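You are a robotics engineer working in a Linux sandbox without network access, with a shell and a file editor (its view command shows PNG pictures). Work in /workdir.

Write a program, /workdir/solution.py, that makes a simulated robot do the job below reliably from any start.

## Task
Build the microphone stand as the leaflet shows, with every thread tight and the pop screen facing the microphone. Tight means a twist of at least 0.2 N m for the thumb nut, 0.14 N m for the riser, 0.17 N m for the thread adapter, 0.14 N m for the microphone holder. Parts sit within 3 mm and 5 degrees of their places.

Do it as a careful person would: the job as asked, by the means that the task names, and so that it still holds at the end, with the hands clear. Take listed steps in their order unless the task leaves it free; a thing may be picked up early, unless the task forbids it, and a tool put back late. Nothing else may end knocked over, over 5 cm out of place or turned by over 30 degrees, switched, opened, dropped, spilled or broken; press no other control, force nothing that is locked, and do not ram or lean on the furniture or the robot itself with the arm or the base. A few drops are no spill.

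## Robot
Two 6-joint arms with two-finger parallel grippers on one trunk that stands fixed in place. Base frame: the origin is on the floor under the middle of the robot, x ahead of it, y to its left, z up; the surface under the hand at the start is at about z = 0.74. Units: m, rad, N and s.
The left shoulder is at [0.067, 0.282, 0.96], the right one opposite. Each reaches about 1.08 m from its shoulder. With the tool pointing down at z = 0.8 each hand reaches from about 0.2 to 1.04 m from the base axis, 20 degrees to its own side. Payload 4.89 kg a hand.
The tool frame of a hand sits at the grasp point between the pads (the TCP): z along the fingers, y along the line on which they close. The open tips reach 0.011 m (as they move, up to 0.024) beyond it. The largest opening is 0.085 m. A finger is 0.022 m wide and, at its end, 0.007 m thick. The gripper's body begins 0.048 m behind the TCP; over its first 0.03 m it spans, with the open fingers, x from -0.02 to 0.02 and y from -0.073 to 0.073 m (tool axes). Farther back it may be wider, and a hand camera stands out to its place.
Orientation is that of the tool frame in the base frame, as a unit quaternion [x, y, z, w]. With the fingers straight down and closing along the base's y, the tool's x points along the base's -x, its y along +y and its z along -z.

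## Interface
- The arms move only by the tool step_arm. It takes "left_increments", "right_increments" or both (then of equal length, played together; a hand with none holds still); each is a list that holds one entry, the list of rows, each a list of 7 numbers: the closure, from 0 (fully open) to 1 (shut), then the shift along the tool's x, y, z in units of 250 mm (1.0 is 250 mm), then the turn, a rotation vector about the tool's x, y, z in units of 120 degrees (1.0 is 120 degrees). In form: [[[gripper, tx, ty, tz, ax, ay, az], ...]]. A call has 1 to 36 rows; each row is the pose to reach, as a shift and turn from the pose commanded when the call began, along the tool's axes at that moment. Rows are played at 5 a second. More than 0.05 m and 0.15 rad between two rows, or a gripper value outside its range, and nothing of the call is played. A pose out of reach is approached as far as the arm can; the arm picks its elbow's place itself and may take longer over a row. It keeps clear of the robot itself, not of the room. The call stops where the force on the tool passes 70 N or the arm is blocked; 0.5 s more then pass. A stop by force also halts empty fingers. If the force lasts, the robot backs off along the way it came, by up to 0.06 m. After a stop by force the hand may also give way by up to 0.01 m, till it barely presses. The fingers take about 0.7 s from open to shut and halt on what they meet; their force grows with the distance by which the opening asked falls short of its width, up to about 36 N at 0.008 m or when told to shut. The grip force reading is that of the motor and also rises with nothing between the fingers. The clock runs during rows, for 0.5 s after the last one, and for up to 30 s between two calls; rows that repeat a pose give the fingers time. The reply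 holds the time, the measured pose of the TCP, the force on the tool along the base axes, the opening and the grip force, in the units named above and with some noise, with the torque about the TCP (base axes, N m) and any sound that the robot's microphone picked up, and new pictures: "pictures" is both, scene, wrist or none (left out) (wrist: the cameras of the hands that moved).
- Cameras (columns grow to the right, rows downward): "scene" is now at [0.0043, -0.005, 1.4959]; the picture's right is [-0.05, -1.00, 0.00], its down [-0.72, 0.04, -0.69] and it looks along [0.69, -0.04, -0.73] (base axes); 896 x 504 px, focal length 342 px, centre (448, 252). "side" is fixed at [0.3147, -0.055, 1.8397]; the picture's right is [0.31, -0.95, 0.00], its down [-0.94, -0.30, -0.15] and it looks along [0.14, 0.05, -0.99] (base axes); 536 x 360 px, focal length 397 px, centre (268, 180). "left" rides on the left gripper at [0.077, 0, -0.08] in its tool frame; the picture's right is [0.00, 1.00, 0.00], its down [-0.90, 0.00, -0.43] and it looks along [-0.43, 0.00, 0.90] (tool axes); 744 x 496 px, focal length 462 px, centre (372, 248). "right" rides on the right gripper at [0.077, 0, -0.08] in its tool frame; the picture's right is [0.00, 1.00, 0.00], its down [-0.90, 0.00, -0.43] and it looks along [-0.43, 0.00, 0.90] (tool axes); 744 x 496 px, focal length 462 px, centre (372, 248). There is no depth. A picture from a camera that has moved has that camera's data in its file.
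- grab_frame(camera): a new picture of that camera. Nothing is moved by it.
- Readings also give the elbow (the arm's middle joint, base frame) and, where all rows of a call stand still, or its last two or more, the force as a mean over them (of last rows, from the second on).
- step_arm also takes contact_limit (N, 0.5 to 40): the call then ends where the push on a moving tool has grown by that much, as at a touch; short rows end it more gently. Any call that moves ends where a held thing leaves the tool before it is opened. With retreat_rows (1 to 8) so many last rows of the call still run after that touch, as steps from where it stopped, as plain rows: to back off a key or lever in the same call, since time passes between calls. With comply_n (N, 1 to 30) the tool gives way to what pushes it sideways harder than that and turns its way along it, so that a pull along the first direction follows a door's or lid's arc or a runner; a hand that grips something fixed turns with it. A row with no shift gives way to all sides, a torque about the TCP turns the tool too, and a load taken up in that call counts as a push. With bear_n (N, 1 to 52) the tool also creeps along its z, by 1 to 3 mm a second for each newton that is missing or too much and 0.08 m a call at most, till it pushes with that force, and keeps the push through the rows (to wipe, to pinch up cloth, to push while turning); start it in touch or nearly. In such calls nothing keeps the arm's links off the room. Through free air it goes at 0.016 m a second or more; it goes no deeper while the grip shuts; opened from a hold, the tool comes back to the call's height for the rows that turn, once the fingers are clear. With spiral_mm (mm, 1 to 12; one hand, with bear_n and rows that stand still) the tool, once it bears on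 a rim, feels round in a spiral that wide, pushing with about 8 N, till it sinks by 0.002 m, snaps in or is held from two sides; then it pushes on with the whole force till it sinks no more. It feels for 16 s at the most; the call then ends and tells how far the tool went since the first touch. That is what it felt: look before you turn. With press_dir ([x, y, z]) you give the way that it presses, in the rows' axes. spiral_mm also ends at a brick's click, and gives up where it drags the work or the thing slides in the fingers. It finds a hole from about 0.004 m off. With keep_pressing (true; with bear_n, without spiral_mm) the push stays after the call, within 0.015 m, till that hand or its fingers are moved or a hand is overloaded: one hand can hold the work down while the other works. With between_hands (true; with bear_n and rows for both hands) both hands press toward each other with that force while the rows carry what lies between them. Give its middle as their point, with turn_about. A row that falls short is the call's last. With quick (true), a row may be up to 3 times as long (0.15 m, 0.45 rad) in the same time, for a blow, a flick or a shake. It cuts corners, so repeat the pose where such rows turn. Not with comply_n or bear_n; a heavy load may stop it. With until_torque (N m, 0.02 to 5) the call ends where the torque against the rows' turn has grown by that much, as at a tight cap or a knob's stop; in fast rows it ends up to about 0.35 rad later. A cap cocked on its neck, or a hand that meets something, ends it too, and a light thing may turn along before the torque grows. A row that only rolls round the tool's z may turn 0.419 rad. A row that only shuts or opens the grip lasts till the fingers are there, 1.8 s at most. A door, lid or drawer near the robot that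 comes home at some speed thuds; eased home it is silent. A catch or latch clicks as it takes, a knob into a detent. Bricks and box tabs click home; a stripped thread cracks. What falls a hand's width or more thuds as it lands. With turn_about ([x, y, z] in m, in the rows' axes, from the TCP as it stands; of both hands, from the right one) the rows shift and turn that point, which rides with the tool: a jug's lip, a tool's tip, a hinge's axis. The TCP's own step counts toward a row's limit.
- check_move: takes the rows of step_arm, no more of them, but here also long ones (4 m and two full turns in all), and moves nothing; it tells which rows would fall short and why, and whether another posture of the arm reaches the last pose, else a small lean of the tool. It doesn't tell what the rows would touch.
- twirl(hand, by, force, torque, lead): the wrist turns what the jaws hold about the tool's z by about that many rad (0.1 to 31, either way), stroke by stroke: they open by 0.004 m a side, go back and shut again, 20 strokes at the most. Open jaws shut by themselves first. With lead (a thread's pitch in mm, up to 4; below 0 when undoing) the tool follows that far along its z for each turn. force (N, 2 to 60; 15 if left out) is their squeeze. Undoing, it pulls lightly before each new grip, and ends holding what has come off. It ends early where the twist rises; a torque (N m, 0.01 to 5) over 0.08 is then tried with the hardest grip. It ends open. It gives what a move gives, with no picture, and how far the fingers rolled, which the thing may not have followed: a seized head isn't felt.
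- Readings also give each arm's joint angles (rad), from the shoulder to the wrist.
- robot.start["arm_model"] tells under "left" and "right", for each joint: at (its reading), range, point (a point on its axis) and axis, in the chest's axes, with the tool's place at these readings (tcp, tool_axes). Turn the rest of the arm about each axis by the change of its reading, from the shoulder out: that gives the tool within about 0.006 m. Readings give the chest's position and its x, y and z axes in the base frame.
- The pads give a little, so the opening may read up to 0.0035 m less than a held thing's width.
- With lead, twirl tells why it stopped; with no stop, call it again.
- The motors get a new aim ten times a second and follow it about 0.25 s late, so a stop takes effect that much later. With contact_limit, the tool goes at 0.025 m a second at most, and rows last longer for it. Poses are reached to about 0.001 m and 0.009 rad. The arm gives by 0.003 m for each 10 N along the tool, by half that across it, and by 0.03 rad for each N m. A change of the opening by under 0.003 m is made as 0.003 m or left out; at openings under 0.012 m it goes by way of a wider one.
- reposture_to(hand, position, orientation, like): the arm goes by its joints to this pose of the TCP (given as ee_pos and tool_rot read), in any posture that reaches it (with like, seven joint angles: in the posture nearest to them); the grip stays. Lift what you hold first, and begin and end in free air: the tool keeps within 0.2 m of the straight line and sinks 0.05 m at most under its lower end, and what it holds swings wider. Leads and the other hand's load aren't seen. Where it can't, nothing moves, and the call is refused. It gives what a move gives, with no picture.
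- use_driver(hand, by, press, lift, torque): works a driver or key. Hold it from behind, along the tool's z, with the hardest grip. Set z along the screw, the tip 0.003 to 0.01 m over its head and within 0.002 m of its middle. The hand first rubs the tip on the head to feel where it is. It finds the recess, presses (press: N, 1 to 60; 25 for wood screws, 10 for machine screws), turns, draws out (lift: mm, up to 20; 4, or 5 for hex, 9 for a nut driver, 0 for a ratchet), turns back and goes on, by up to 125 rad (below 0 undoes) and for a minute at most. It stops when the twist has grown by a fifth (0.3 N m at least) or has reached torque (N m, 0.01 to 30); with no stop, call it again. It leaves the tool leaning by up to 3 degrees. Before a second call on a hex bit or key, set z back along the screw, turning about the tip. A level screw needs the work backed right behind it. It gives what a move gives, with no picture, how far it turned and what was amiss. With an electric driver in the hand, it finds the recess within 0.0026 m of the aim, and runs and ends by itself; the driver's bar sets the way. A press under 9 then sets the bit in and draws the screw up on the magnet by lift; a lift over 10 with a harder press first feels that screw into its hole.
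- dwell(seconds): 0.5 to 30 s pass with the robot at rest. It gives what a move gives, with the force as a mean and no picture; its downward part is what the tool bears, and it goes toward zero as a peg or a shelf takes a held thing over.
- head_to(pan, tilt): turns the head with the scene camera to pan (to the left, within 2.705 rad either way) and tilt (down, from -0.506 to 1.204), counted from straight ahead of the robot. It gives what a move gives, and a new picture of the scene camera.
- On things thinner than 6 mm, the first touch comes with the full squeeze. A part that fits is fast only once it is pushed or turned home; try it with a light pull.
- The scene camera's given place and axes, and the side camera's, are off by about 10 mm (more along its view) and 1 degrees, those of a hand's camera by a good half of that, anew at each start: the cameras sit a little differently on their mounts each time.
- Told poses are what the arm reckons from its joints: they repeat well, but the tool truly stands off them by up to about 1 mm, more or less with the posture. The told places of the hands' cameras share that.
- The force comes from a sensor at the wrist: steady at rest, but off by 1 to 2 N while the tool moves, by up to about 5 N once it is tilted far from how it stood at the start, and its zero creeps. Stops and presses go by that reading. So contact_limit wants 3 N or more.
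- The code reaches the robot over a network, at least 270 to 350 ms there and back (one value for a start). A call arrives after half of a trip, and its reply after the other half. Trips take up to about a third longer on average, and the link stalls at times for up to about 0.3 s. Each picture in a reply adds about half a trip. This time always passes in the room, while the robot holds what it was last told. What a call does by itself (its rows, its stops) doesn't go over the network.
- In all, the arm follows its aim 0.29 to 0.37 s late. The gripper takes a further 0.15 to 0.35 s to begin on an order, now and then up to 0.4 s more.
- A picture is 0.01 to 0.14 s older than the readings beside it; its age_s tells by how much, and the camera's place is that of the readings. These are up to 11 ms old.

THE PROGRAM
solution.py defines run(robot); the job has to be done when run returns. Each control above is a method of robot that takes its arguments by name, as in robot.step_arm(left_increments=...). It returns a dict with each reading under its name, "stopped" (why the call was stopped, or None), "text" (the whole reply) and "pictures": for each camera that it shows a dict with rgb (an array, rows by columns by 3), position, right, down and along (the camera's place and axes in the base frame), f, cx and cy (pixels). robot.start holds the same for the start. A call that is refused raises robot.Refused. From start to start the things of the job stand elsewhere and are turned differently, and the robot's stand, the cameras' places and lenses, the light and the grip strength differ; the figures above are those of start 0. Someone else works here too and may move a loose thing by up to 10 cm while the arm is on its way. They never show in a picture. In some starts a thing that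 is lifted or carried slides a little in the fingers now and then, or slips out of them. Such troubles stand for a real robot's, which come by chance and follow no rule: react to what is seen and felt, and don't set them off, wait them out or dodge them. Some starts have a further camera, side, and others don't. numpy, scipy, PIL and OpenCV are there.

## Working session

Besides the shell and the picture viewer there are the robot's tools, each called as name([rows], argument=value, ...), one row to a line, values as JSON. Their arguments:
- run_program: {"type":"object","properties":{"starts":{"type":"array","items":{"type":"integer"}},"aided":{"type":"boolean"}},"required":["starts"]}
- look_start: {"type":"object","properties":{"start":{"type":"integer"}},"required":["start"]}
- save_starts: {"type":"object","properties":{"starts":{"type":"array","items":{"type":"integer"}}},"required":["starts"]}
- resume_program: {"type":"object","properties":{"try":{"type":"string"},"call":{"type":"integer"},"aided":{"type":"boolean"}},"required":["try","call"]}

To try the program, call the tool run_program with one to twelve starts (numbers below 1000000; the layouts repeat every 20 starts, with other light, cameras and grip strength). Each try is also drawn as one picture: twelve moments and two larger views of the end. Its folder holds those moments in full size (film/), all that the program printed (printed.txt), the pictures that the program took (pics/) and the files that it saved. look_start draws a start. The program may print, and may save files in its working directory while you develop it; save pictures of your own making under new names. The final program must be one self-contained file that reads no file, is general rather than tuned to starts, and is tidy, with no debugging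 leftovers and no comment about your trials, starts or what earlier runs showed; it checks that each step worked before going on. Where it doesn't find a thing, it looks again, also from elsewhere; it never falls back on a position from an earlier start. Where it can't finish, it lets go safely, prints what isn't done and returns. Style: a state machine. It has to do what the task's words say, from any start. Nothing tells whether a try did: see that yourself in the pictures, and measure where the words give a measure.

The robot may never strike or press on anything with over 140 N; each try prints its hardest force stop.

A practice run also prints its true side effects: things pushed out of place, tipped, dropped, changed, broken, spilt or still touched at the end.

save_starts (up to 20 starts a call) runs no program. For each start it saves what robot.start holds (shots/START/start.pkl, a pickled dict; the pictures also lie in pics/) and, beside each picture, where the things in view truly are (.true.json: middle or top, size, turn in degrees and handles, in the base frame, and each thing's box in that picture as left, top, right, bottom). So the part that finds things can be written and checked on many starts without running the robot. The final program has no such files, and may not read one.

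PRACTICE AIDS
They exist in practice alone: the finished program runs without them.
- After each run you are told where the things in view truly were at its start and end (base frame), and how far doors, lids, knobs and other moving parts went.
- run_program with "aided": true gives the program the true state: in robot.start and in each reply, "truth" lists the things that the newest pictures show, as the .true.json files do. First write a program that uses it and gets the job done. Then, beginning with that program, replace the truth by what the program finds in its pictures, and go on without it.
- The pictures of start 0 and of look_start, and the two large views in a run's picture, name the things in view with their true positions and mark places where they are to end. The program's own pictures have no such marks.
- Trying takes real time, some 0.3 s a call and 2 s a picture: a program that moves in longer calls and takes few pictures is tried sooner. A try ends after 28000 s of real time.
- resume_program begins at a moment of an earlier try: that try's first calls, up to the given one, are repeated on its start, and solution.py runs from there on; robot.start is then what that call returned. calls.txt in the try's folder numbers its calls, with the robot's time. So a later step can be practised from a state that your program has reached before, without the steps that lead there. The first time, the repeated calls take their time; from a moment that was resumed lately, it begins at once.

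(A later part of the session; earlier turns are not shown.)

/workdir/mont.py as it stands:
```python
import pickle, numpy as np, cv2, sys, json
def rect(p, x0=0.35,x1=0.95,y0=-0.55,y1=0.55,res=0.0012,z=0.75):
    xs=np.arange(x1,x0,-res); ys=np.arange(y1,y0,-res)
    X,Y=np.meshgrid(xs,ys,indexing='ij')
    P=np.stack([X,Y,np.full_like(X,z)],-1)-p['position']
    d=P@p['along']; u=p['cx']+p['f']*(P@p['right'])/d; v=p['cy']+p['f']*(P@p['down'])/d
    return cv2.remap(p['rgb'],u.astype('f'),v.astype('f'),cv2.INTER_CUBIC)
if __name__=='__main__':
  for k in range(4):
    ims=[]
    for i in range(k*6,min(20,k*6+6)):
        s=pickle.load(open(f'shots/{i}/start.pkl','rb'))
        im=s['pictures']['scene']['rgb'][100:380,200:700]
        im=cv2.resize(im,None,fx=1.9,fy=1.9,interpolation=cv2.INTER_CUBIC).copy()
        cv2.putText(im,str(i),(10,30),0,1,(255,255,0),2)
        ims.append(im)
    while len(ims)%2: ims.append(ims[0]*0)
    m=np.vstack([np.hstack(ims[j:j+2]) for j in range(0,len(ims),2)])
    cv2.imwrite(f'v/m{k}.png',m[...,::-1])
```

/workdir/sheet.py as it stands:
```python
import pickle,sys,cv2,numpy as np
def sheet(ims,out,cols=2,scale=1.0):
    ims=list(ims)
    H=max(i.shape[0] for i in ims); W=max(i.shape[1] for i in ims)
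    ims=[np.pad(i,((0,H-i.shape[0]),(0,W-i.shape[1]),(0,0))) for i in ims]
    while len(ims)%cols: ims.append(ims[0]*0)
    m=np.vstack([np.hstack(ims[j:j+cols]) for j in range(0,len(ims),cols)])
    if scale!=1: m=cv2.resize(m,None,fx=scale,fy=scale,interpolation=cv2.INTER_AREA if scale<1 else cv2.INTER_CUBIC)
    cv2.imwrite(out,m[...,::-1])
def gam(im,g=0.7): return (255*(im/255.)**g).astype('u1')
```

View /workdir/v/a.png

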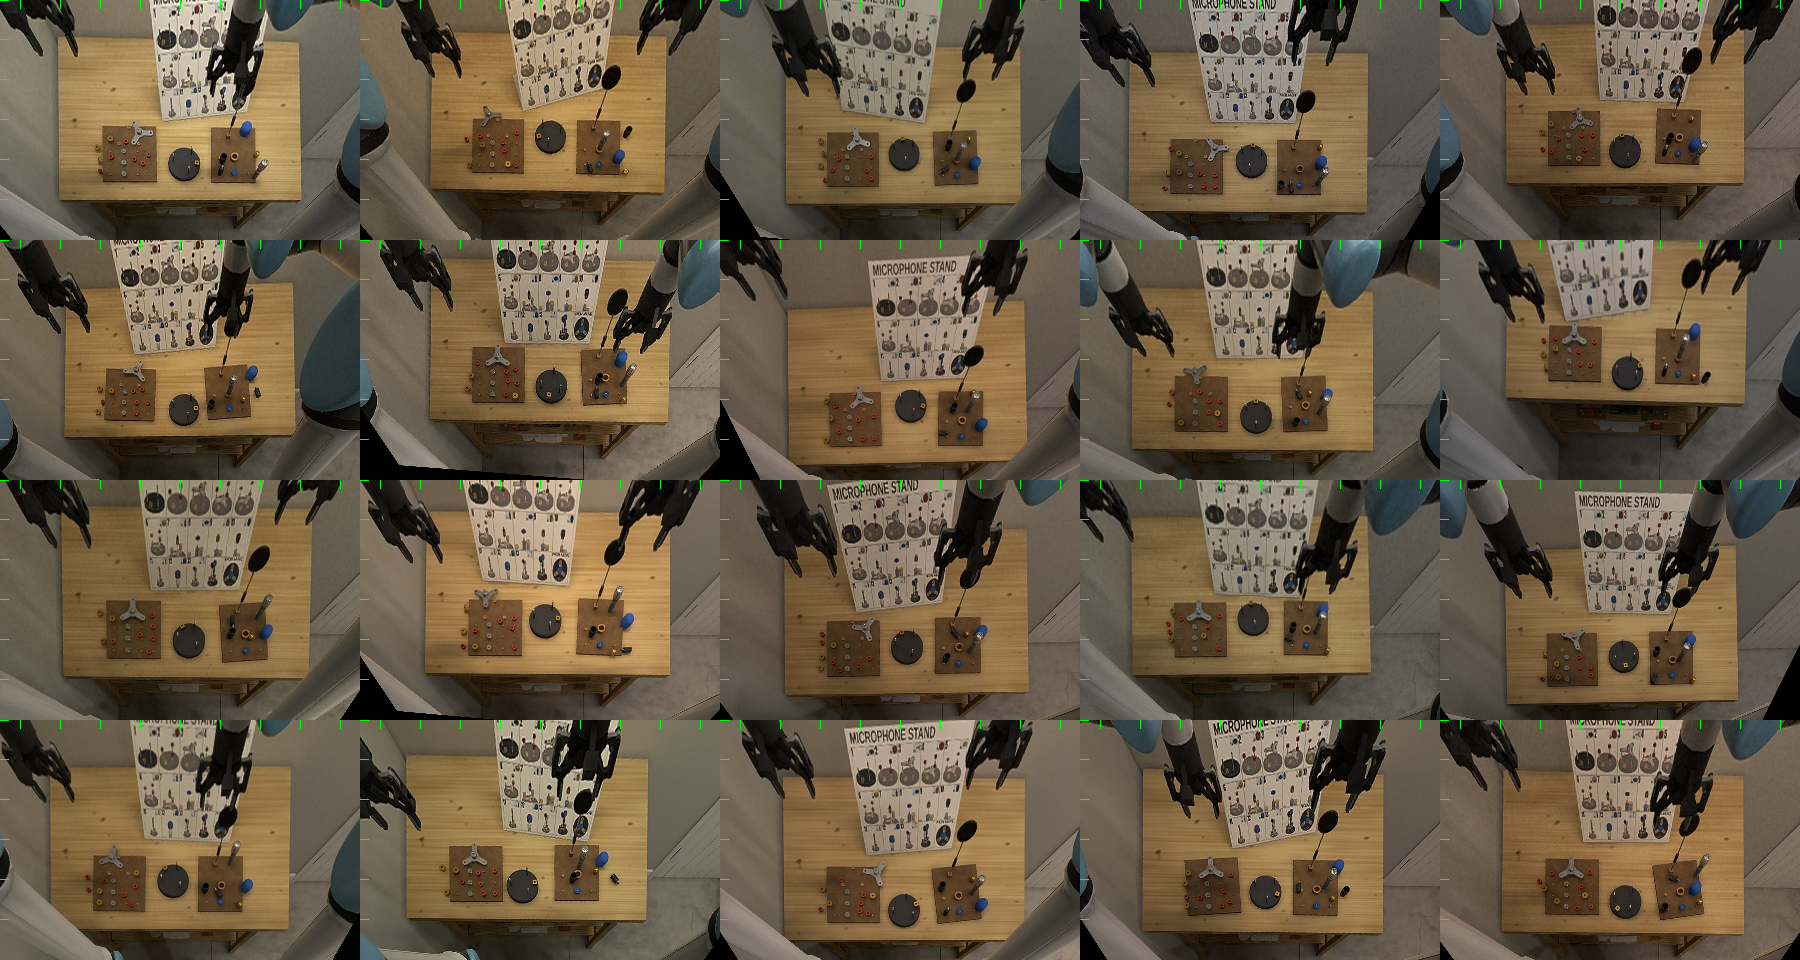

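```bash
mkdir -p /workdir/src && cd /workdir && cat > an4.py <<'E'
from sheet import *
from scipy.spatial.transform import Rotation as Rot
np.set_printoptions(precision=4,suppress=True,linewidth=150)
s=pickle.load(open('shots/0/start.pkl','rb'))
def fk(h,q):
    m=s['arm_model'][h]; R=np.eye(3); t=np.array(s['chest position']); P=[];A=[]
    for i in range(7):
        p=np.array(m['point'][i]); a=np.array(m['axis'][i]); P.append(R@p+t); A.append(R@a)
        Ri=Rot.from_rotvec(a*(q[i]-m['at'][i])).as_matrix(); t=t+R@(p-Ri@p); R=R@Ri
    return np.array(P),np.array(A),R@m['tcp']+t,R@np.array(m['tool_axes']).T
L=pickle.load(open('runs/004_start0/log.pkl','rb'))
r=L[15]['reply']; print(fk('left',r['left_joint angles'])[:3])
print(np.array([(fk(e['h'],e['reply'][e['h']+'_joint angles'])[2]-e['reply'][e['h']+'_ee_pos'])*1000 for e in L]).std(0))
for i in (30,31,32,33,34): print(L[i]['tag'],L[i]['p'],L[i]['reply']['right_ee_pos'],L[i]['reply']['right_joint angles'],L[i]['reply']['stopped'],L[i]['reply']['text'].split('\n')[-1])
# wall foot and bench corner in the scene picture
from mont import rect
p=s['pictures']['scene']
sheet([rect(p,-0.2,1.8,-1.2,1.2,0.003,0.0),rect(p,-0.2,1.8,-1.2,1.2,0.003,0.74)],'v/a.png')
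E
python3 an4.py
```

```text
(array([[0.0601, 0.4199, 0.96  ],
       [0.1078, 0.2904, 0.96  ],
       [0.1078, 0.2904, 0.96  ],
       [0.2335, 0.4763, 1.344 ],
       [0.3834, 0.5315, 0.986 ],
       [0.4272, 0.4124, 0.986 ],
       [0.5558, 0.4076, 0.9274]]), array([[ 0.    ,  0.    , -1.    ],
       [-0.3457,  0.9384,  0.    ],
       [ 0.    ,  0.    ,  0.    ],
       [-0.3457,  0.9384, -0.    ],
       [ 0.3457, -0.9384,  0.    ],
       [ 0.9071,  0.3342,  0.2562],
       [-0.3789,  0.3824,  0.8427]]), array([0.6096, 0.3532, 0.8077]))
[0.3548 0.3831 0.3719]
partsR [ 0.5578 -0.2574  0.8754] [0.5579, -0.2566, 0.8754] [0.08, 0.251, 0.0, 2.037, 2.321, 1.616, 0.949] None stops so far: 1
partsR [ 0.6014 -0.26    0.867 ] [0.6014, -0.2599, 0.8673] [0.04, 0.511, 0.0, 1.599, 1.73, 1.553, 0.038] None stops so far: 1
 [ 0.55 -0.3   1.  ] [0.5497, -0.2997, 1.0] [-0.028, 0.049, 0.0, 1.894, 1.944, 1.571, -0.026] None stops so far: 1
adapter [ 0.5789 -0.38    0.8324] [0.5792, -0.3794, 0.8323] [-0.248, 0.38, 0.0, 2.44, 3.379, 1.433, -0.211] None stops so far: 1
adapter [ 0.6192 -0.38    0.8382] [0.6198, -0.3796, 0.8387] [-0.173, 0.379, 0.0, 1.99, 2.423, 1.562, -0.173] None stops so far: 1
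```

View /workdir/v/a.png

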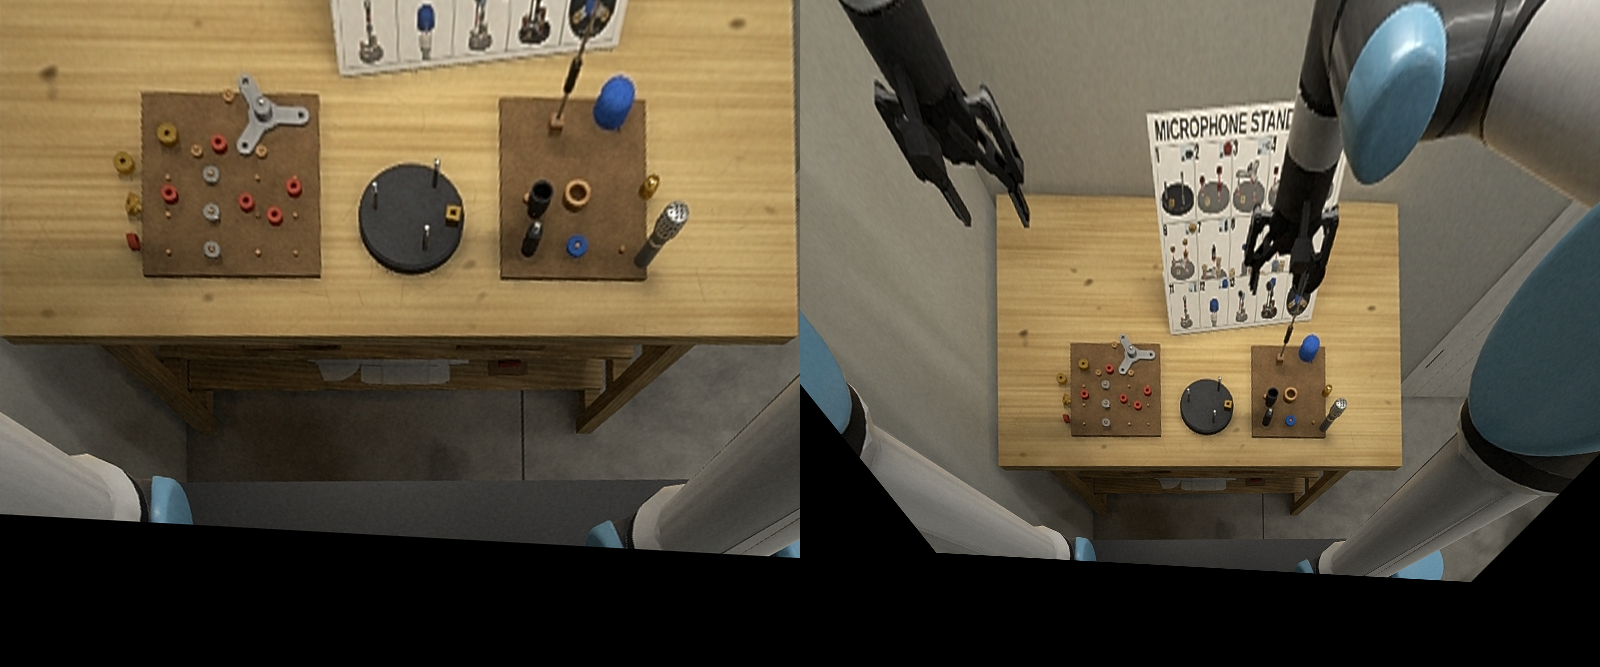

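```bash
cd /workdir && cat > src/a_geometry.py <<'E'
"""Builds the microphone stand of the leaflet with a two-armed robot.

The hand cameras are calibrated on the stand base, every part is found by fitting its shape to the
pictures, and each leaflet step runs through the states find, pick, (stand up), mount and verify.
Lengths are in metres, except in the part drawings and gripper outlines, which are in millimetres.
"""
from dataclasses import dataclass, field
from enum import Enum, auto
from itertools import product

import cv2
import numpy as np
from scipy.spatial.transform import Rotation

# ------------------------------------------------------------------------------------------------
# Geometry
# ------------------------------------------------------------------------------------------------

MM = 1e-3
DEG = np.pi / 180
EX, EY, UP = np.eye(3)
TOOL_DOWN = np.diag([-1.0, 1.0, -1.0])


def norm(v):
    return np.linalg.norm(v, axis=-1)


def unit(v):
    return v / np.maximum(norm(v), 1e-12)[..., None]


def wrap(angle, period=2 * np.pi):
    return (angle + period / 2) % period - period / 2


def angle_between(a, b):
    return np.arctan2(norm(np.cross(a, b)), np.dot(a, b))


def heading(v):
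    return np.arctan2(v[1], v[0])


def level(azimuth):
    return np.array([np.cos(azimuth), np.sin(azimuth), 0.0])


def turn(vector):
    """Rotation matrix of a rotation vector."""
    return cv2.Rodrigues(np.array(vector, float))[0]


def turn_vector(matrix):
    return Rotation.from_matrix(matrix).as_rotvec()


def swing(a, b):
    """The smallest rotation that takes direction a to direction b."""
    axis = np.cross(a, b)
    if norm(axis) < 1e-9:
        axis = np.cross(a, EX if abs(a[0]) < 0.9 else EY)
    return turn(unit(axis) * angle_between(a, b))


class Pose:
    """A rigid frame: origin p and axes in the columns of R."""

    def __init__(self, p=(0, 0, 0), R=np.eye(3)):
        self.p, self.R = np.array(p, float), np.array(R, float)

    def __matmul__(self, other):
        return Pose(self.R @ other.p + self.p, self.R @ other.R)

    @property
    def z(self):
        return self.R[:, 2]

    @property
    def tilt(self):
        return angle_between(self.z, UP)

    def inverse(self):
        return Pose(-self.R.T @ self.p, self.R.T)

    def to_world(self, points):
        return np.asarray(points) @ self.R.T + self.p

    def to_local(self, points):
        return (np.asarray(points) - self.p) @ self.R

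    def shifted(self, offset):
        return Pose(self.p + offset, self.R)

    def turned(self, rotation, about):
        return Pose(rotation @ (self.p - about) + about, rotation @ self.R)


def circle(radius, centre=(0, 0), start=0.0, stop=2 * np.pi, count=24):
    angles = np.linspace(start, stop, count, endpoint=stop - start < 2 * np.pi)
    return np.c_[np.cos(angles), np.sin(angles)] * radius + centre


def square(side, centre=(0, 0)):
    return np.array([(1, 1), (-1, 1), (-1, -1), (1, -1)]) * side / 2 + centre


# ------------------------------------------------------------------------------------------------
# Shapes: solids with the edges that a camera sees of them
# ------------------------------------------------------------------------------------------------

class Stencil:
    """Tells which points of a plane lie inside an outline with holes."""

    CELL = 0.1 * MM

    def __init__(self, outline, holes=()):
        self.low = outline.min(0) - 3 * self.CELL
        width, height = ((outline.max(0) - self.low) / self.CELL).astype(int) + 4
        image = np.zeros((height, width), np.uint8)
        for value, loop in [(1, outline)] + [(0, hole) for hole in holes]:
            cv2.fillPoly(image, [np.round((loop - self.low) / self.CELL).astype(np.int32)], value)
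        self.image = cv2.erode(image, np.ones((5, 5), np.uint8)) > 0

    def inside(self, a, b):
        column = np.clip(((a - self.low[0]) / self.CELL + 0.5).astype(int), 0, self.image.shape[1] - 1)
        row = np.clip(((b - self.low[1]) / self.CELL + 0.5).astype(int), 0, self.image.shape[0] - 1)
        return self.image[row, column]


def outward_normals(loop):
    """Normals of the sides of a counter-clockwise polygon."""
    along = unit(np.roll(loop, -1, 0) - loop)
    return np.c_[along[:, 1], -along[:, 0]]


class Lathe:
    """A body of revolution; its (radius, height) profile runs counter-clockwise."""

    def __init__(self, profile, frame=Pose()):
        self.profile, self.frame = np.array(profile, float) * MM, frame
        self.normals = outward_normals(self.profile)
        self.stencil = Stencil(np.where(self.profile[:, :1] > 0, self.profile, self.profile - [MM, 0]))

    def inside(self, points):
        return self.stencil.inside(np.hypot(points[..., 0], points[..., 1]), points[..., 2])

    def creases(self, spacing):
        """Rows of point, tangent and the normals of the two faces that meet there."""
        rows = []
        for i, (radius, height) in enumerate(self.profile):
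            if radius > 0:
                ring = np.pad(circle(1.0, count=max(12, int(2 * np.pi * radius / spacing))), ((0, 0), (0, 1)))
                faces = [ring * n[0] + UP * n[1] for n in (self.normals[i - 1], self.normals[i])]
                rows.append(np.stack([ring * radius + UP * height, np.cross(UP, ring), *faces], 1))
        return np.concatenate(rows)

    def sides(self, spacing):
        """Rows of radius, height and normal along the outer walls."""
        rows = []
        for a, b, normal in zip(self.profile, np.roll(self.profile, -1, 0), self.normals):
            if normal[0] > 0.1 and a[0] + b[0] > 0:
                count = int(norm(b - a) / spacing + 0.5)
                rows += [[*(a + (b - a) * (k + 0.5) / count), *normal] for k in range(count)]
        return np.array(rows).reshape(-1, 4)

    def skin(self, spacing):
        points = []
        for a, b in zip(self.profile, np.roll(self.profile, -1, 0)):
            for radius, height in np.linspace(a, b, int(norm(b - a) / spacing) + 1, endpoint=False):
                ring = circle(radius, count=int(2 * np.pi * radius / spacing) + 1)
                points.append(np.c_[ring, np.full(len(ring), height)])
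        return np.concatenate(points)


class Prism:
    """A counter-clockwise outline with holes, drawn out between two heights."""

    def __init__(self, outline, bottom, top, holes=(), frame=Pose()):
        self.loops = [np.array(outline) * MM] + [np.array(hole)[::-1] * MM for hole in holes]
        self.bottom, self.top, self.frame = bottom * MM, top * MM, frame
        self.stencil = Stencil(self.loops[0], self.loops[1:])

    def inside(self, points):
        within = (points[..., 2] > self.bottom + 0.2 * MM) & (points[..., 2] < self.top - 0.2 * MM)
        return within & self.stencil.inside(points[..., 0], points[..., 1])

    def creases(self, spacing):
        rows = []
        for loop in self.loops:
            normals = np.pad(outward_normals(loop), ((0, 0), (0, 1)))
            corners = np.pad(loop, ((0, 0), (0, 1)))
            for i, (a, b) in enumerate(zip(corners, np.roll(corners, -1, 0))):
                count = max(1, int(norm(b - a) / spacing))
                for k in range(count):
                    point = a + (b - a) * (k + 0.5) / count
                    rows.append([point + UP * self.top, unit(b - a), normals[i], UP])
                    rows.append([point + UP * self.bottom, unit(b - a), normals[i], -UP])
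                if normals[i - 1] @ normals[i] < 0.5:
                    heights = np.arange(self.bottom + spacing, self.top - spacing / 2, spacing)
                    rows += [[a + UP * height, UP, normals[i - 1], normals[i]] for height in heights]
        return np.array(rows)

    def sides(self, spacing):
        return np.zeros((0, 4))

    def skin(self, spacing):
        low, high = self.loops[0].min(0), self.loops[0].max(0)
        x, y = np.meshgrid(*[np.arange(a + spacing / 2, b, spacing) for a, b in zip(low, high)])
        face = np.stack([x, y, np.full_like(x, self.top)], -1)[self.stencil.inside(x, y)]
        return np.concatenate([face, self.creases(spacing)[:, 0]])


class Shape:
    """A rigid union of solids. Its origin is the middle of its underside, and its z points up."""

    def __init__(self, *solids, spacing=1.5 * MM):
        self.solids = solids
        self.round = all(isinstance(s, Lathe) and not s.frame.p.any() for s in solids)
        self.walls = [solid.sides(spacing) for solid in solids]
        creases = []
        for solid in solids:
            rows = solid.creases(spacing) @ solid.frame.R.T
            rows[:, 0] += solid.frame.p
            creases.append(rows)
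        self.creases = np.concatenate(creases)
        self.skin = np.concatenate([s.frame.to_world(s.skin(2.5 * spacing)) for s in solids])
        self.height = self.skin[:, 2].max()
        self.radius = norm(self.skin[:, :2]).max()
        self.middle = UP * self.height / 2
        self.reach = norm(self.skin - self.middle).max()

    def inside(self, points):
        return np.any([solid.inside(solid.frame.to_local(points)) for solid in self.solids], 0)

    def hides(self, points, eye):
        """Which of the points this shape hides from the eye; all in the shape's own frame."""
        rays = unit(eye - points)
        closest = np.einsum("ij,ij->i", self.middle - points, rays)
        miss = norm(points + rays * closest[:, None] - self.middle)
        near = np.flatnonzero((miss < self.reach) & (closest > -self.reach))
        hidden = np.zeros(len(points), bool)
        if len(near):
            half = np.sqrt(self.reach ** 2 - miss[near] ** 2)
            first, last = np.maximum(closest[near] - half, 0.5 * MM), closest[near] + half
            steps = first[:, None] + np.maximum(last - first, 0)[:, None] * np.linspace(0, 1, 36) ** 1.5
            hidden[near] = self.inside(points[near, None] + rays[near, None] * steps[..., None]).any(1)
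        return hidden

    def edges(self, eye):
        """Points, tangents and weights of the edges that face the eye, hidden ones included."""
        point, tangent, first, second = self.creases.transpose(1, 0, 2)
        sight = unit(eye - point)
        facing = np.stack([np.einsum("ij,ij->i", sight, n) for n in (first, second)]) > 0
        sharp = np.einsum("ij,ij->i", first, second) < 0.3
        weight = np.where(facing[0] != facing[1], 1.0, np.where(sharp, 0.4, 0.0) * facing[0])
        parts = [(point[weight > 0], tangent[weight > 0], weight[weight > 0])]
        for solid, wall in zip(self.solids, self.walls):
            local = solid.frame.to_local(eye)
            radius, height, outward, upward = wall.T
            cosine = (radius - upward * (local[2] - height) / outward) / max(norm(local[:2]), 1e-9)
            seen = np.abs(cosine) < 1
            for sign in (-1, 1):
                angle = heading(local) + sign * np.arccos(cosine[seen])
                ring = np.c_[np.cos(angle), np.sin(angle), np.zeros_like(angle)]
                rim = ring * radius[seen, None] + UP * height[seen, None]
                along = UP * outward[seen, None] - ring * upward[seen, None]
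                parts.append((solid.frame.to_world(rim), along @ solid.frame.R.T, np.ones(len(rim))))
        return [np.concatenate(column) for column in zip(*parts)]

E
cat > src/c_vision.py <<'E'

# ------------------------------------------------------------------------------------------------
# Pictures and the fitting of shapes to them
# ------------------------------------------------------------------------------------------------

class Mount:
    """How a camera truly sits relative to its told place, and its true focal length."""

    def __init__(self):
        self.offset, self.zoom = Pose(), 1.0


class View:
    """One picture with its camera."""

    def __init__(self, picture, mount, tool=None, gap=0.0):
        axes = np.array([picture["right"], picture["down"], picture["along"]]).T
        self.told = Pose(picture["position"], Rotation.from_matrix(axes).as_matrix())
        self.mount, self.tool, self.gap, self.nudge = mount, tool, gap, Pose()
        self.told_focal = picture["f"]
        self.centre = np.array([picture["cx"], picture["cy"]]) - 0.5
        self.rgb = picture["rgb"]
        self.smooth = cv2.GaussianBlur(np.sqrt(self.rgb.astype(np.float32)) * 16, (0, 0), 0.7)
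        self.blind = np.zeros(self.rgb.shape[:2], np.uint8)

    @property
    def pose(self):
        return self.told @ self.mount.offset @ self.nudge

    @property
    def focal(self):
        return self.told_focal * self.mount.zoom

    def project(self, points):
        local = self.pose.to_local(points)
        return local[..., :2] / np.maximum(local[..., 2:], MM) * self.focal + self.centre

    def rays(self, pixels):
        flat = (np.asarray(pixels) - self.centre) / self.focal
        return unit(np.concatenate([flat, np.ones_like(flat[..., :1])], -1)) @ self.pose.R.T

    def on_level(self, pixels, height):
        rays, eye = self.rays(pixels), self.pose.p
        return eye + rays * (height - eye[2]) / np.minimum(rays[..., 2:], -1e-3)

    def shows(self, pixels, border=4):
        rows, columns = self.blind.shape
        inside = (pixels >= border).all(-1) & (pixels < [columns - border, rows - border]).all(-1)
        return inside & (self.read(self.blind, pixels) == 0)

    @staticmethod
    def read(image, pixels):
        column = np.clip(np.round(pixels[..., 0]), 0, image.shape[1] - 1).astype(int)
        row = np.clip(np.round(pixels[..., 1]), 0, image.shape[0] - 1).astype(int)
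        return image[row, column]


@dataclass(eq=False)
class Thing:
    """A shape at a pose."""

    kind: str
    pose: Pose

    @property
    def shape(self):
        return SHAPES[self.kind]

    @property
    def middle(self):
        return self.pose.to_world(self.shape.middle)

    @property
    def skin(self):
        return self.pose.to_world(self.shape.skin)


@dataclass
class Outline:
    """The edge points of a thing that one view should show."""

    points: np.ndarray
    pixels: np.ndarray
    normals: np.ndarray
    weights: np.ndarray


def outline(view, thing, others=()):
    eye = view.pose.p
    points, tangents, weights = thing.shape.edges(thing.pose.to_local(eye))
    points, tangents = thing.pose.to_world(points), tangents @ thing.pose.R.T
    pixels = view.project(points)
    along = view.project(points + tangents * MM) - pixels
    keep = np.flatnonzero(view.shows(pixels) & (view.pose.to_local(points)[:, 2] > 0.03))
    for body in [thing] + [other for other in others if other is not thing]:
        keep = keep[~body.shape.hides(body.pose.to_local(points[keep]), body.pose.to_local(eye))]
    full = view.focal * MM / norm(points[keep] - eye)
    weights = weights[keep] * np.minimum(norm(along[keep]) / full, 1)
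    along = unit(along[keep])
    return Outline(points[keep], pixels[keep], np.c_[along[:, 1], -along[:, 0]], weights)


def find_edges(view, line, span):
    """Signed distance to the likeliest edge across each outline point, and how clear that edge is."""
    steps = np.arange(-span - 1.5, span + 1.51, 0.5)
    across = line.pixels[:, None] + line.normals[:, None] * steps[:, None]
    tangents = line.normals[:, None, ::-1] * [-1, 1]
    bands = [cv2.remap(view.smooth, (across + tangents * k).astype(np.float32), None, cv2.INTER_LINEAR,
                       borderMode=cv2.BORDER_REPLICATE) for k in (-1.5, 0, 1.5)]
    colours = np.mean(bands, 0)
    slope = colours[:, 2:] - colours[:, :-2]
    hue = slope - slope.mean(-1, keepdims=True)
    strength = np.sqrt((slope ** 2).mean(-1) + 3 * (hue ** 2).mean(-1))
    before, middle, after = strength[:, :-2], strength[:, 1:-1], strength[:, 2:]
    score = np.sqrt(middle) * (middle >= before) * (middle > after) * np.exp(-0.7 * (steps[2:-2] / span) ** 2)
    rows, best = np.arange(len(score)), score.argmax(1)
    a, b, c = before[rows, best], middle[rows, best], after[rows, best]
    offset = steps[2:-2][best] + 0.25 * np.clip((a - c) / np.minimum(a - 2 * b + c, -1e-6), -1, 1)
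    return offset, np.clip((b - 2.5) / 6, 0, 1) * (score[rows, best] > 0)


def edge_equations(view, thing, others, span):
    """Edge points with their pixel gradients, misfits and robust weights."""
    line = outline(view, thing, others)
    if not len(line.points):
        return np.zeros((0, 3)), np.zeros((0, 3)), np.zeros(0), np.zeros(0)
    offset, clarity = find_edges(view, line, span)
    camera = view.pose
    local = camera.to_local(line.points)
    depthwise = -np.einsum("ij,ij->i", line.normals, local[:, :2]) / local[:, 2]
    gradient = (np.c_[line.normals, depthwise] * view.focal / local[:, 2:]) @ camera.R.T
    weight = line.weights * clarity / (1 + (offset / (0.3 * span)) ** 2)
    return line.points, gradient, offset, weight


def agreement(views, thing, others=(), tolerance=1.0):
    """Share of the thing's expected edges that the pictures show, and how many were expected."""
    hits = total = 0.0
    for view in views:
        line = outline(view, thing, others)
        if len(line.points):
            offset, clarity = find_edges(view, line, 2.0)
            hits += (line.weights * clarity * np.exp(-0.5 * (offset / tolerance) ** 2)).sum()
            total += line.weights.sum()
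    return hits / max(total, 1e-9), total


def fit_pose(views, thing, others=(), spans=(8, 5, 3, 3, 2, 2), slack=(0.02,) * 3 + (0.5,) * 3, axes=np.eye(3)):
    """Moves the thing onto the edges of the pictures.

    slack says how far it may be expected to be from where it is: three shifts of its middle and three
    turns, along the given axes.
    """
    stiffness = np.diag(3.0 / np.array(slack) ** 2)
    moved = np.zeros(6)
    for span in spans:
        normal, right = stiffness.copy(), -stiffness @ moved
        middle = thing.middle
        for view in views:
            points, gradient, offset, weight = edge_equations(view, thing, others, span)
            rows = np.c_[gradient @ axes, np.cross(points - middle, gradient) @ axes]
            normal += rows.T @ (rows * weight[:, None])
            right += rows.T @ (offset * weight)
        step = np.linalg.solve(normal, right)
        moved += step
        thing.pose = thing.pose.turned(turn(axes @ step[3:]), middle).shifted(axes @ step[:3])
    return thing

E
cat > lib.py <<'E'
import glob,pickle,sys,json,time
from sheet import sheet,gam
exec(compile(''.join(open(f).read() for f in sorted(glob.glob('/workdir/src/*.py'))),'build.py','exec'))
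open('/workdir/build.py','w').write(''.join(open(f).read() for f in sorted(glob.glob('/workdir/src/*.py'))))
np.set_printoptions(precision=2,suppress=True,linewidth=170)
def overlay(view,things,around=None,half=80,zoom=4,others=None,col=(0,255,0)):
    c=view.project(things[0].middle if around is None else around)
    M=np.array([[zoom,0,(half-c[0])*zoom],[0,zoom,(half-c[1])*zoom]],float)
    im=cv2.warpAffine(gam(view.rgb),M,(int(2*half*zoom),int(2*half*zoom)),flags=cv2.INTER_CUBIC)
    for t in things:
        l=outline(view,t,things if others is None else others)
        for p in (l.pixels-c+half)*zoom: cv2.circle(im,(int(round(p[0])),int(round(p[1]))),1,col,-1)
    return np.ascontiguousarray(im[::-1,::-1])
E
cat > meas.py <<'E'
from lib import *
def load(run):
    L=pickle.load(open(f'runs/{run}/log.pkl','rb')); out=[]
    for e in L:
        r=e['reply']
        if r.get('pictures') and not r['stopped']:
            h=e['h']; v=View(r['pictures'][h],M[h]); v.tag=e['tag']; v.h=h; v.reply=r
            v.blind[335:,:200]=1; v.blind[335:,510:]=1; out.append(v)
    return out
M={'left':Mount(),'right':Mount()}
def at(x,y,z=0): return Pose(np.array([x,y,z])*MM)
def mk_base(R=78,H=18,c=2,rs=4,Rs=55,top=62,Rk=58,w=20,hk=32,hole=8.6,cs=1.2,cb=0.01):
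    studs=[Lathe([(0,H-1),(rs,H-1),(rs,top-cs),(rs-cs,top),(0,top)],at(*(level(a*DEG)*Rs))) for a in (-30,90,210)]
    return Shape(Lathe([(0,0),(R-cb,0),(R,cb),(R,H-c),(R-c,H),(0,H)]),*studs,Prism(square(w,(0,-Rk)),H-1,hk,[square(hole,(0,-Rk))]),spacing=2*MM)
def bundle(views,things,spans,free_mount=True,nudge=None,makers={},fixtilt=True,verbose=False):
    """joint fit: things (6 each), mounts (7 each), per view nudges, named shape parameters"""
    hands=sorted({v.h for v in views})
    names=[(k,n) for k,(f,par,free) in makers.items() for n in free]
    nT,nM,nV=6*len(things),7*len(hands),6*len(views); N=nT+nM+nV+len(names)
    acc=np.zeros(N)
    for span in spans:
        sl=np.concatenate([np.tile([.05]*3+([1e-4,1e-4,.3] if fixtilt else [.5]*3),len(things)),np.tile(([.02]*3+[.05]*3+[.03]) if free_mount else [1e-7]*7,len(hands)),np.tile(nudge or [1e-7]*6,len(views)),[3.0]*len(names)])
        A=np.diag(3/sl**2); b=-A@acc
        alt={(k,n):makers[k][0](**{**makers[k][1],n:makers[k][1][n]+0.02}) for k,n in names}
        rs=[]
        for vi,v in enumerate(views):
            for ti,t in enumerate(things):
                P,g,o,w=edge_equations(v,t,things,span)
                if not len(P): continue
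                J=np.zeros((len(P),N)); J[:,6*ti:6*ti+6]=np.c_[g,np.cross(P-t.middle,g)]
                cam=v.pose; l=cam.to_local(P); gl=g@cam.R
                c=-np.c_[gl,np.cross(l,gl)]; hi=nT+7*hands.index(v.h)
                J[:,hi:hi+6]=c; J[:,hi+6]=-gl[:,2]*l[:,2]; J[:,nT+nM+6*vi:nT+nM+6*vi+6]=c
                for j,(k,n) in enumerate(names):
                    if k==t.kind:
                        from scipy.spatial import cKDTree
                        Q=t.pose.to_world(alt[k,n].edges(t.pose.to_local(cam.p))[0])
                        d,i=cKDTree(Q).query(P); J[:,nT+nM+nV+j]=np.where(d<0.06*MM,np.einsum('ij,ij->i',Q[i]-P,g)/0.02,0)
                A+=J.T@(J*w[:,None]); b+=J.T@(o*w); rs.append(np.c_[o,w])
        x=np.linalg.solve(A,b); acc+=x
        for ti,t in enumerate(things): s=x[6*ti:]; t.pose=t.pose.turned(turn(s[3:6]),t.middle).shifted(s[:3])
        for hi,h in enumerate(hands): s=x[nT+7*hi:]; m=[v for v in views if v.h==h][0].mount; m.offset=m.offset@Pose(s[:3],turn(s[3:6])); m.zoom*=1+s[6]
        for vi,v in enumerate(views): s=x[nT+nM+6*vi:]; v.nudge=v.nudge@Pose(s[:3],turn(s[3:6]))
        for j,(k,n) in enumerate(names): makers[k][1][n]+=x[nT+nM+nV+j]
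        for k in makers: SHAPES[k]=makers[k][0](**makers[k][1])
        r=np.concatenate(rs)
    print('rms',np.sqrt((r[:,0]**2*r[:,1]).sum()/r[:,1].sum()).round(3),'median',np.median(abs(r[r[:,1]>.1,0])).round(3))
    for k in makers: print(k,{n:round(float(makers[k][1][n]),2) for n in makers[k][2]})
def showm():
    for h,m in M.items(): print(h,m.offset.p*1e3,turn_vector(m.offset.R)*1e3,round(m.zoom,4))
if 'SHAPES' not in globals(): SHAPES={}
E
cat > an5.py <<'E'
from meas import *
V=load('004_start0')
par=dict(R=78,H=18,c=2,rs=4,Rs=55,top=62,Rk=58,w=20,hk=32,hole=8.6)
SHAPES['base']=mk_base(**par)
base=Thing('base',Pose([0.563,-0.035,0.74],turn(UP*-10*DEG)))
B=[v for v in V if v.tag.startswith('base')]
t0=time.time()
bundle(B,[base],[30,25,20,15,10,8,6]); showm(); print(time.time()-t0)
sheet([overlay(B[i],[base],half=230,zoom=1.3) for i in (0,2,5,6,9,13)],'v/a.png',3)
E
python3 an5.py
```

```text
Traceback (most recent call last):
  File "/workdir/an5.py", line 8, in <module>
    bundle(B,[base],[30,25,20,15,10,8,6]); showm(); print(time.time()-t0)
    ~~~~~~^^^^^^^^^^^^^^^^^^^^^^^^^^^^^^^
  File "/workdir/meas.py", line 28, in bundle
    P,g,o,w=edge_equations(v,t,things,span)
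            ~~~~~~~~~~~~~~^^^^^^^^^^^^^^^^^
  File "build.py", line 394, in edge_equations
    line = outline(view, thing, others)
  File "build.py", line 360, in outline
    points, tangents, weights = thing.shape.edges(thing.pose.to_local(eye))
                                ^^^^^^^^^^^
  File "build.py", line 337, in shape
    return SHAPES[self.kind]
           ^^^^^^
NameError: name 'SHAPES' is not defined
```

View /workdir/v/a.png

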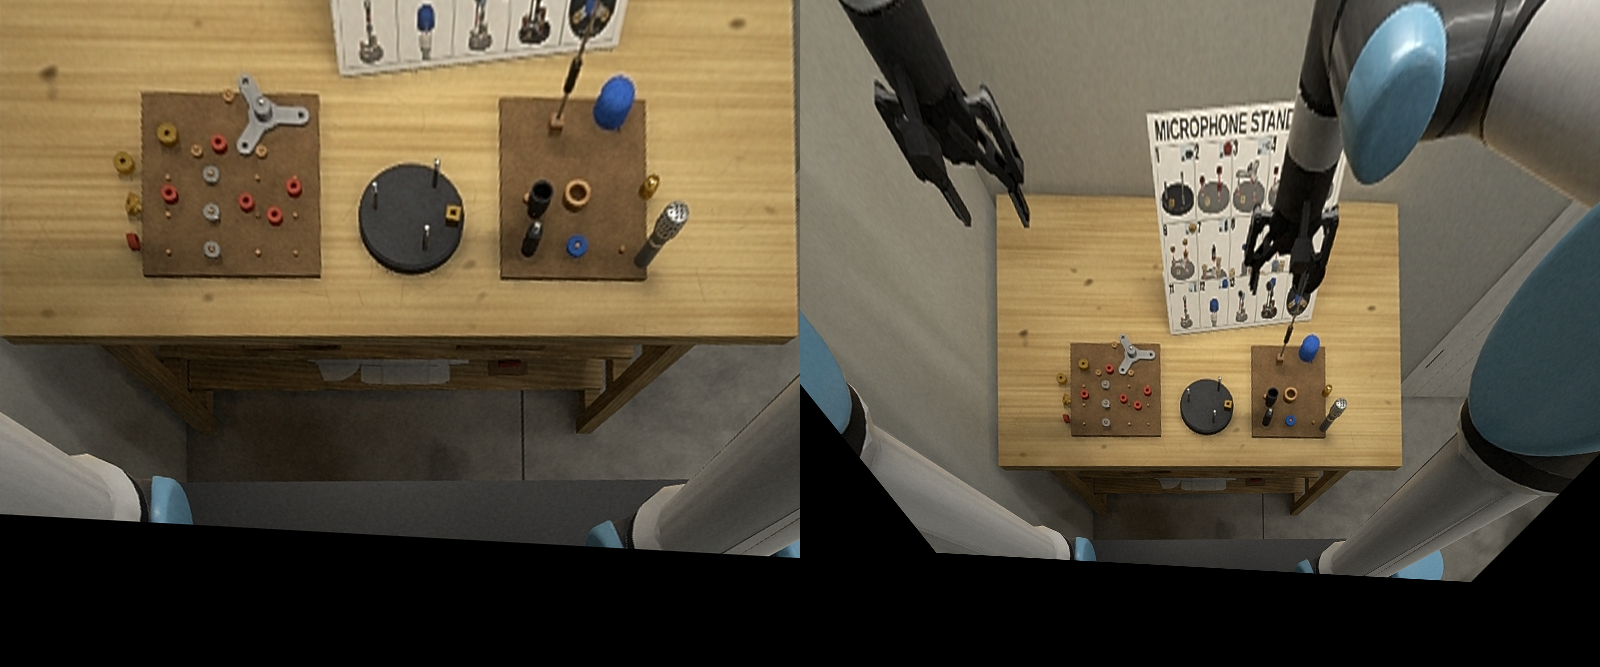

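```bash
cd /workdir && echo "SHAPES = {}" > src/b_parts.py && python3 an5.py
```

```text
rms 0.859 median 0.547
left [ 7.84 -1.15  5.11] [-1.54 -9.09 -0.91] 0.9939
right [ 2.02 -4.27 -2.07] [-4.76  1.56 15.2 ] 0.9947
0.9340965747833252
```

```bash
cd /workdir && cat >> an5.py <<'E'
mk={'base':(mk_base,par,list(par))}
bundle(B,[base],[8,6,5,4,4,3,3,3,2,2,2],makers=mk); showm(); print(base.pose.p*1e3)
sheet([overlay(B[i],[base],half=200,zoom=1.5) for i in (0,5,13)],'v/a.png',3)
bundle(B,[base],[4,4,3,3,2,2,2,2],makers=mk,nudge=[.5e-3]*3+[1e-3]*3); showm(); print(base.pose.p*1e3)
for v in B: print(v.h,v.pose.R@v.nudge.p*1e3,turn_vector(v.nudge.R)*1e3, v.pose.R@(v.nudge.p+np.cross(turn_vector(v.nudge.R),v.pose.to_local(base.middle)))*1e3)
E
python3 an5.py
```

```text
rms 0.859 median 0.547
left [ 7.84 -1.15  5.11] [-1.54 -9.09 -0.91] 0.9939
right [ 2.02 -4.27 -2.07] [-4.76  1.56 15.2 ] 0.9947
0.9357054233551025
rms 0.359 median 0.298
base {'R': 77.36, 'H': 17.56, 'c': 3.83, 'rs': 3.85, 'Rs': 53.64, 'top': 60.38, 'Rk': 59.57, 'w': 18.67, 'hk': 33.76, 'hole': 7.9}
left [ 7.68 -1.31  6.93] [ 0.66 -8.51 -2.22] 1.0009
right [ 2.44 -3.7   0.04] [-0.06  0.12 14.13] 1.0003
[562.68 -35.44 742.74]
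rms 0.193 median 0.096
base {'R': 77.72, 'H': 17.84, 'c': 3.93, 'rs': 3.87, 'Rs': 53.91, 'top': 60.68, 'Rk': 59.87, 'w': 18.74, 'hk': 34.01, 'hole': 7.86}
left [ 8.13 -1.48  6.62] [ -0.52 -10.32  -1.06] 0.9972
right [ 2.32 -3.6  -0.71] [-0.28  0.48 13.4 ] 0.9984
[562.74 -35.43 742.64]
left [0.12 0.04 0.14] [-0.23  0.04 -0.05] [0.17 0.05 0.16]
left [0.06 0.15 0.01] [0.07 0.26 0.01] [ 0.09  0.2  -0.  ]
left [ 0.23  0.24 -0.15] [0.34 0.36 0.06] [ 0.31  0.31 -0.19]
left [ 0.05  0.01 -0.07] [-0.1  -0.17  0.04] [ 0.09 -0.   -0.06]
left [ 0.22  0.01 -0.12] [ 0.09 -0.35 -0.1 ] [ 0.3  -0.01 -0.13]
left [ 0.15 -0.18  0.14] [-0.25 -0.01 -0.22] [ 0.18 -0.19  0.19]
left [0.05 0.05 0.07] [-0.12  0.07  0.16] [0.07 0.04 0.09]
left [-0.01  0.13  0.02] [ 0.2  -0.21  0.09] [-0.03  0.16 -0.01]
right [-0.04 -0.07  0.02] [ 0.11 -0.13  0.01] [-0.07 -0.1   0.01]
right [-0.16  0.01 -0.01] [0.18 0.08 0.11] [-0.2  -0.   -0.03]
right [-0.28  0.04  0.11] [-0.06  0.42  0.12] [-0.38  0.05  0.11]
right [-0.08 -0.38 -0.04] [-0.14 -0.37 -0.21] [-0.12 -0.47 -0.03]
right [-0.15 -0.18 -0.05] [ 0.13 -0.29 -0.34] [-0.16 -0.24 -0.07]
right [-0.11  0.07 -0.06] [0.02 0.16 0.11] [-0.14  0.08 -0.06]
right [-0.06  0.09 -0.01] [-0.24  0.12  0.21] [-0.09  0.11  0.03]
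```

View /workdir/v/a.png

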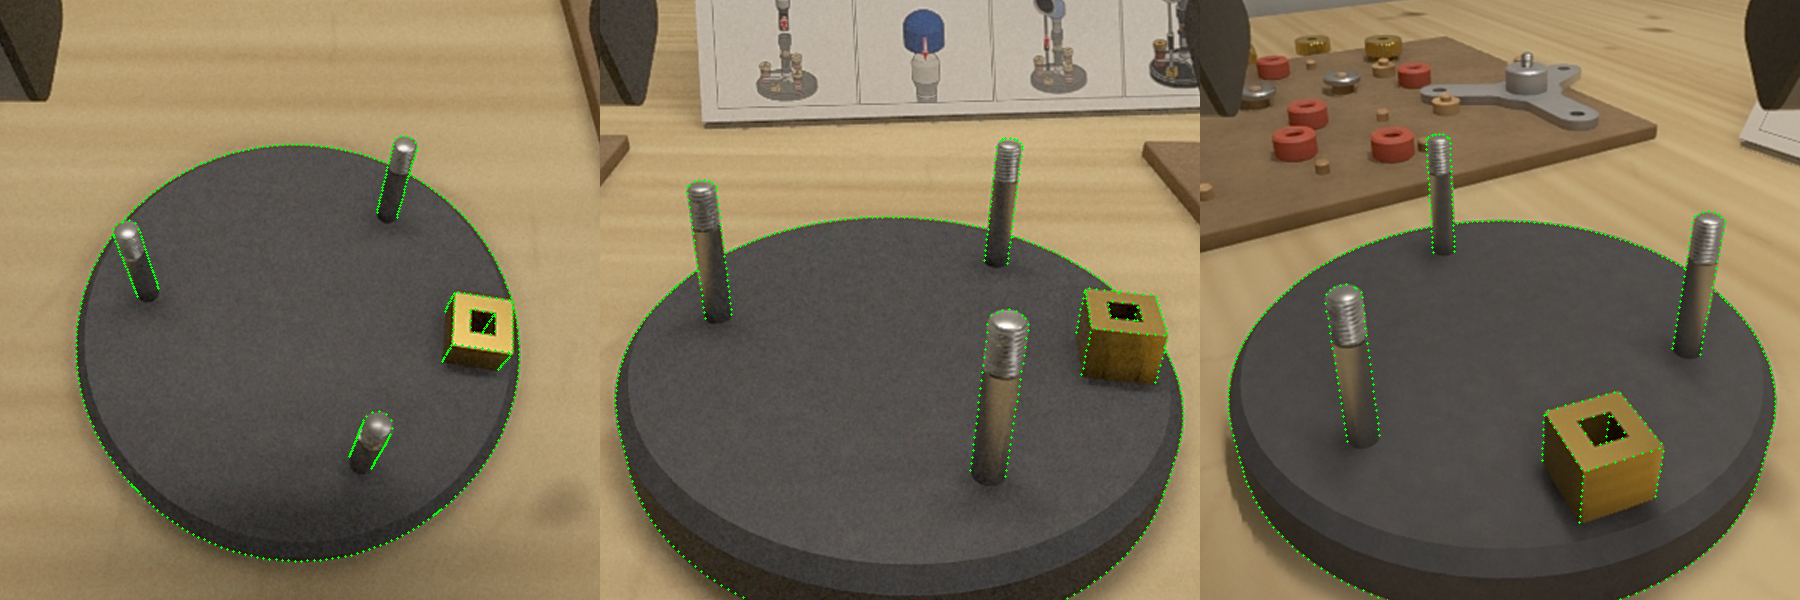

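```bash
cd /workdir && cat > an6.py <<'E'
from meas import *
V=load('004_start0'); V3=[v for v in load('003_start0') if v.tag!='grip']
par=dict(R=78,H=18,c=4,rs=4,Rs=54,top=61,Rk=60,w=19,hk=34,hole=8,cs=1.2)
SHAPES['base']=mk_base(**par)
base=Thing('base',Pose([0.563,-0.035,0.742],turn(UP*-10*DEG)))
B=[v for v in V if v.tag.startswith('base')]
bundle(B,[base],[30,25,20,15,10,8,6]); NU=[.4e-3]*3+[.5e-3]*3
bundle(B,[base],[4,4,3,3,2,2,2,2],makers={'base':(mk_base,par,['R','H','c','rs','top','w','hk','hole','cs'])},nudge=NU); showm(); print(base.pose.p*1e3)
def ring(R,h,r,c,ci): return Shape(Lathe([(r+ci,0),(R-c,0),(R,c),(R,h-c),(R-c,h),(r+ci,h),(r,h-ci),(r,ci)]),spacing=MM)
def nut(R,h,r,rb,hb,c): return Shape(Lathe([(r,0),(rb,0),(rb,hb),(R-c,hb),(R,hb+c),(R,h-c),(R-c,h),(r,h)]),spacing=MM)
def plate(Rh,e,t,rh,hub,rb,hb,rs,hs,cb=1):
    o=[];a0=np.arcsin(e/hub)
    for a in (-30,90,210):
        a*=DEG; o+=[circle(e,level(a)[:2]*Rh,a-np.pi/2,a+np.pi/2,16),circle(hub,(0,0),a+a0,a+120*DEG-a0,8)]
    return Shape(Prism(np.concatenate(o),0,t,[circle(rh,level(a*DEG)[:2]*Rh,count=20) for a in(-30,90,210)]),Lathe([(0,t-1),(rb,t-1),(rb,hb-cb),(rb-cb,hb),(rs,hb),(rs,hs-1.2),(rs-1.2,hs),(0,hs)]),spacing=1.2*MM)
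mk={'bush':(ring,dict(R=11,h=12,r=4.5,c=1,ci=1),['R','h','r','c','ci']),
    'washer':(ring,dict(R=12,h=4,r=4.5,c=.5,ci=.8),['R','h','r']),
    'nut':(nut,dict(R=13.3,h=15,r=4,rb=8,hb=5,c=.5),['R','h','r','rb','hb']),
    'plate':(plate,dict(Rh=54,e=12,t=5,rh=4.5,hub=21,rb=13,hb=19,rs=4,hs=28,cb=1),['Rh','e','t','rh','hub','rb','hb','rs','hs'])}
for k in mk: SHAPES[k]=mk[k][0](**mk[k][1])
T=[Thing('bush',Pose([*p,0.7495])) for p in([0.581,0.205],[0.592,0.316],[0.603,0.136],[0.561,0.164],[0.666,0.244])]
T+=[Thing('washer',Pose([x,0.255,0.7565])) for x in (0.51,0.565,0.62)]
T+=[Thing('nut',Pose([0.675,0.316,0.7495])),Thing('nut',Pose([0.640,0.379,0.7405])),Thing('plate',Pose([0.712,0.152,0.7495],turn(UP*179*DEG)))]
W=V3+[v for v in V if v.tag=='partsL']
T[-1].pose.p[:2]=[0.712,0.166]; T[-1].pose.p[:2]-=T[-1].pose.R[:2,1]*0.0135
bundle(W,T,[14,10,8,6,4],free_mount=False)
bundle(W,T,[4,4,3,3,2,2,2,2],free_mount=False,makers=mk,nudge=NU)
for t in T: print(t.kind,t.pose.p*1e3)
P=[v for v in V if v.tag=='partsL']
sheet([overlay(P[0],[T[-1]],half=200,zoom=1.5,others=T),overlay(P[4],T[8:10]+T[1:2],around=[0.63,0.35,0.75],half=150,zoom=2),overlay(P[5],T[:10],around=[0.6,0.31,0.75],half=150,zoom=2)],'v/a.png',3)
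pickle.dump({h:(m.offset.p,m.offset.R,m.zoom) for h,m in M.items()},open('m0.pkl','wb'))
E
python3 an6.py
```

```text
rms 0.525 median 0.359
rms 0.195 median 0.1
base {'R': 77.85, 'H': 17.88, 'c': 3.94, 'rs': 3.88, 'top': 60.75, 'w': 18.77, 'hk': 34.07, 'hole': 7.88, 'cs': 1.15}
left [ 8.13 -1.54  6.31] [ -0.59 -10.27  -1.1 ] 0.9972
right [ 2.32 -3.68 -0.96] [-0.44  0.52 13.34] 0.998
[562.74 -35.43 742.49]
rms 0.725 median 0.522
rms 0.275 median 0.16
bush {'R': 10.97, 'h': 12.23, 'r': 4.36, 'c': 1.32, 'ci': 1.27}
washer {'R': 11.49, 'h': 2.94, 'r': 4.8}
nut {'R': 13.62, 'h': 14.81, 'r': 4.11, 'rb': 8.32, 'hb': 4.25}
plate {'Rh': 54.06, 'e': 12.22, 't': 0.06, 'rh': 4.49, 'hub': 22.27, 'rb': 12.84, 'hb': 14.49, 'rs': 3.83, 'hs': 22.34}
bush [580.87 204.63 749.38]
bush [591.99 315.76 749.28]
bush [602.79 135.55 749.41]
bush [560.81 163.62 749.43]
bush [665.99 243.59 749.25]
washer [509.8  254.75 757.99]
washer [564.91 254.69 757.96]
washer [619.98 254.67 757.85]
nut [675.06 315.74 749.73]
nut [642.03 383.8  740.69]
plate [711.98 178.49 755.18]
```

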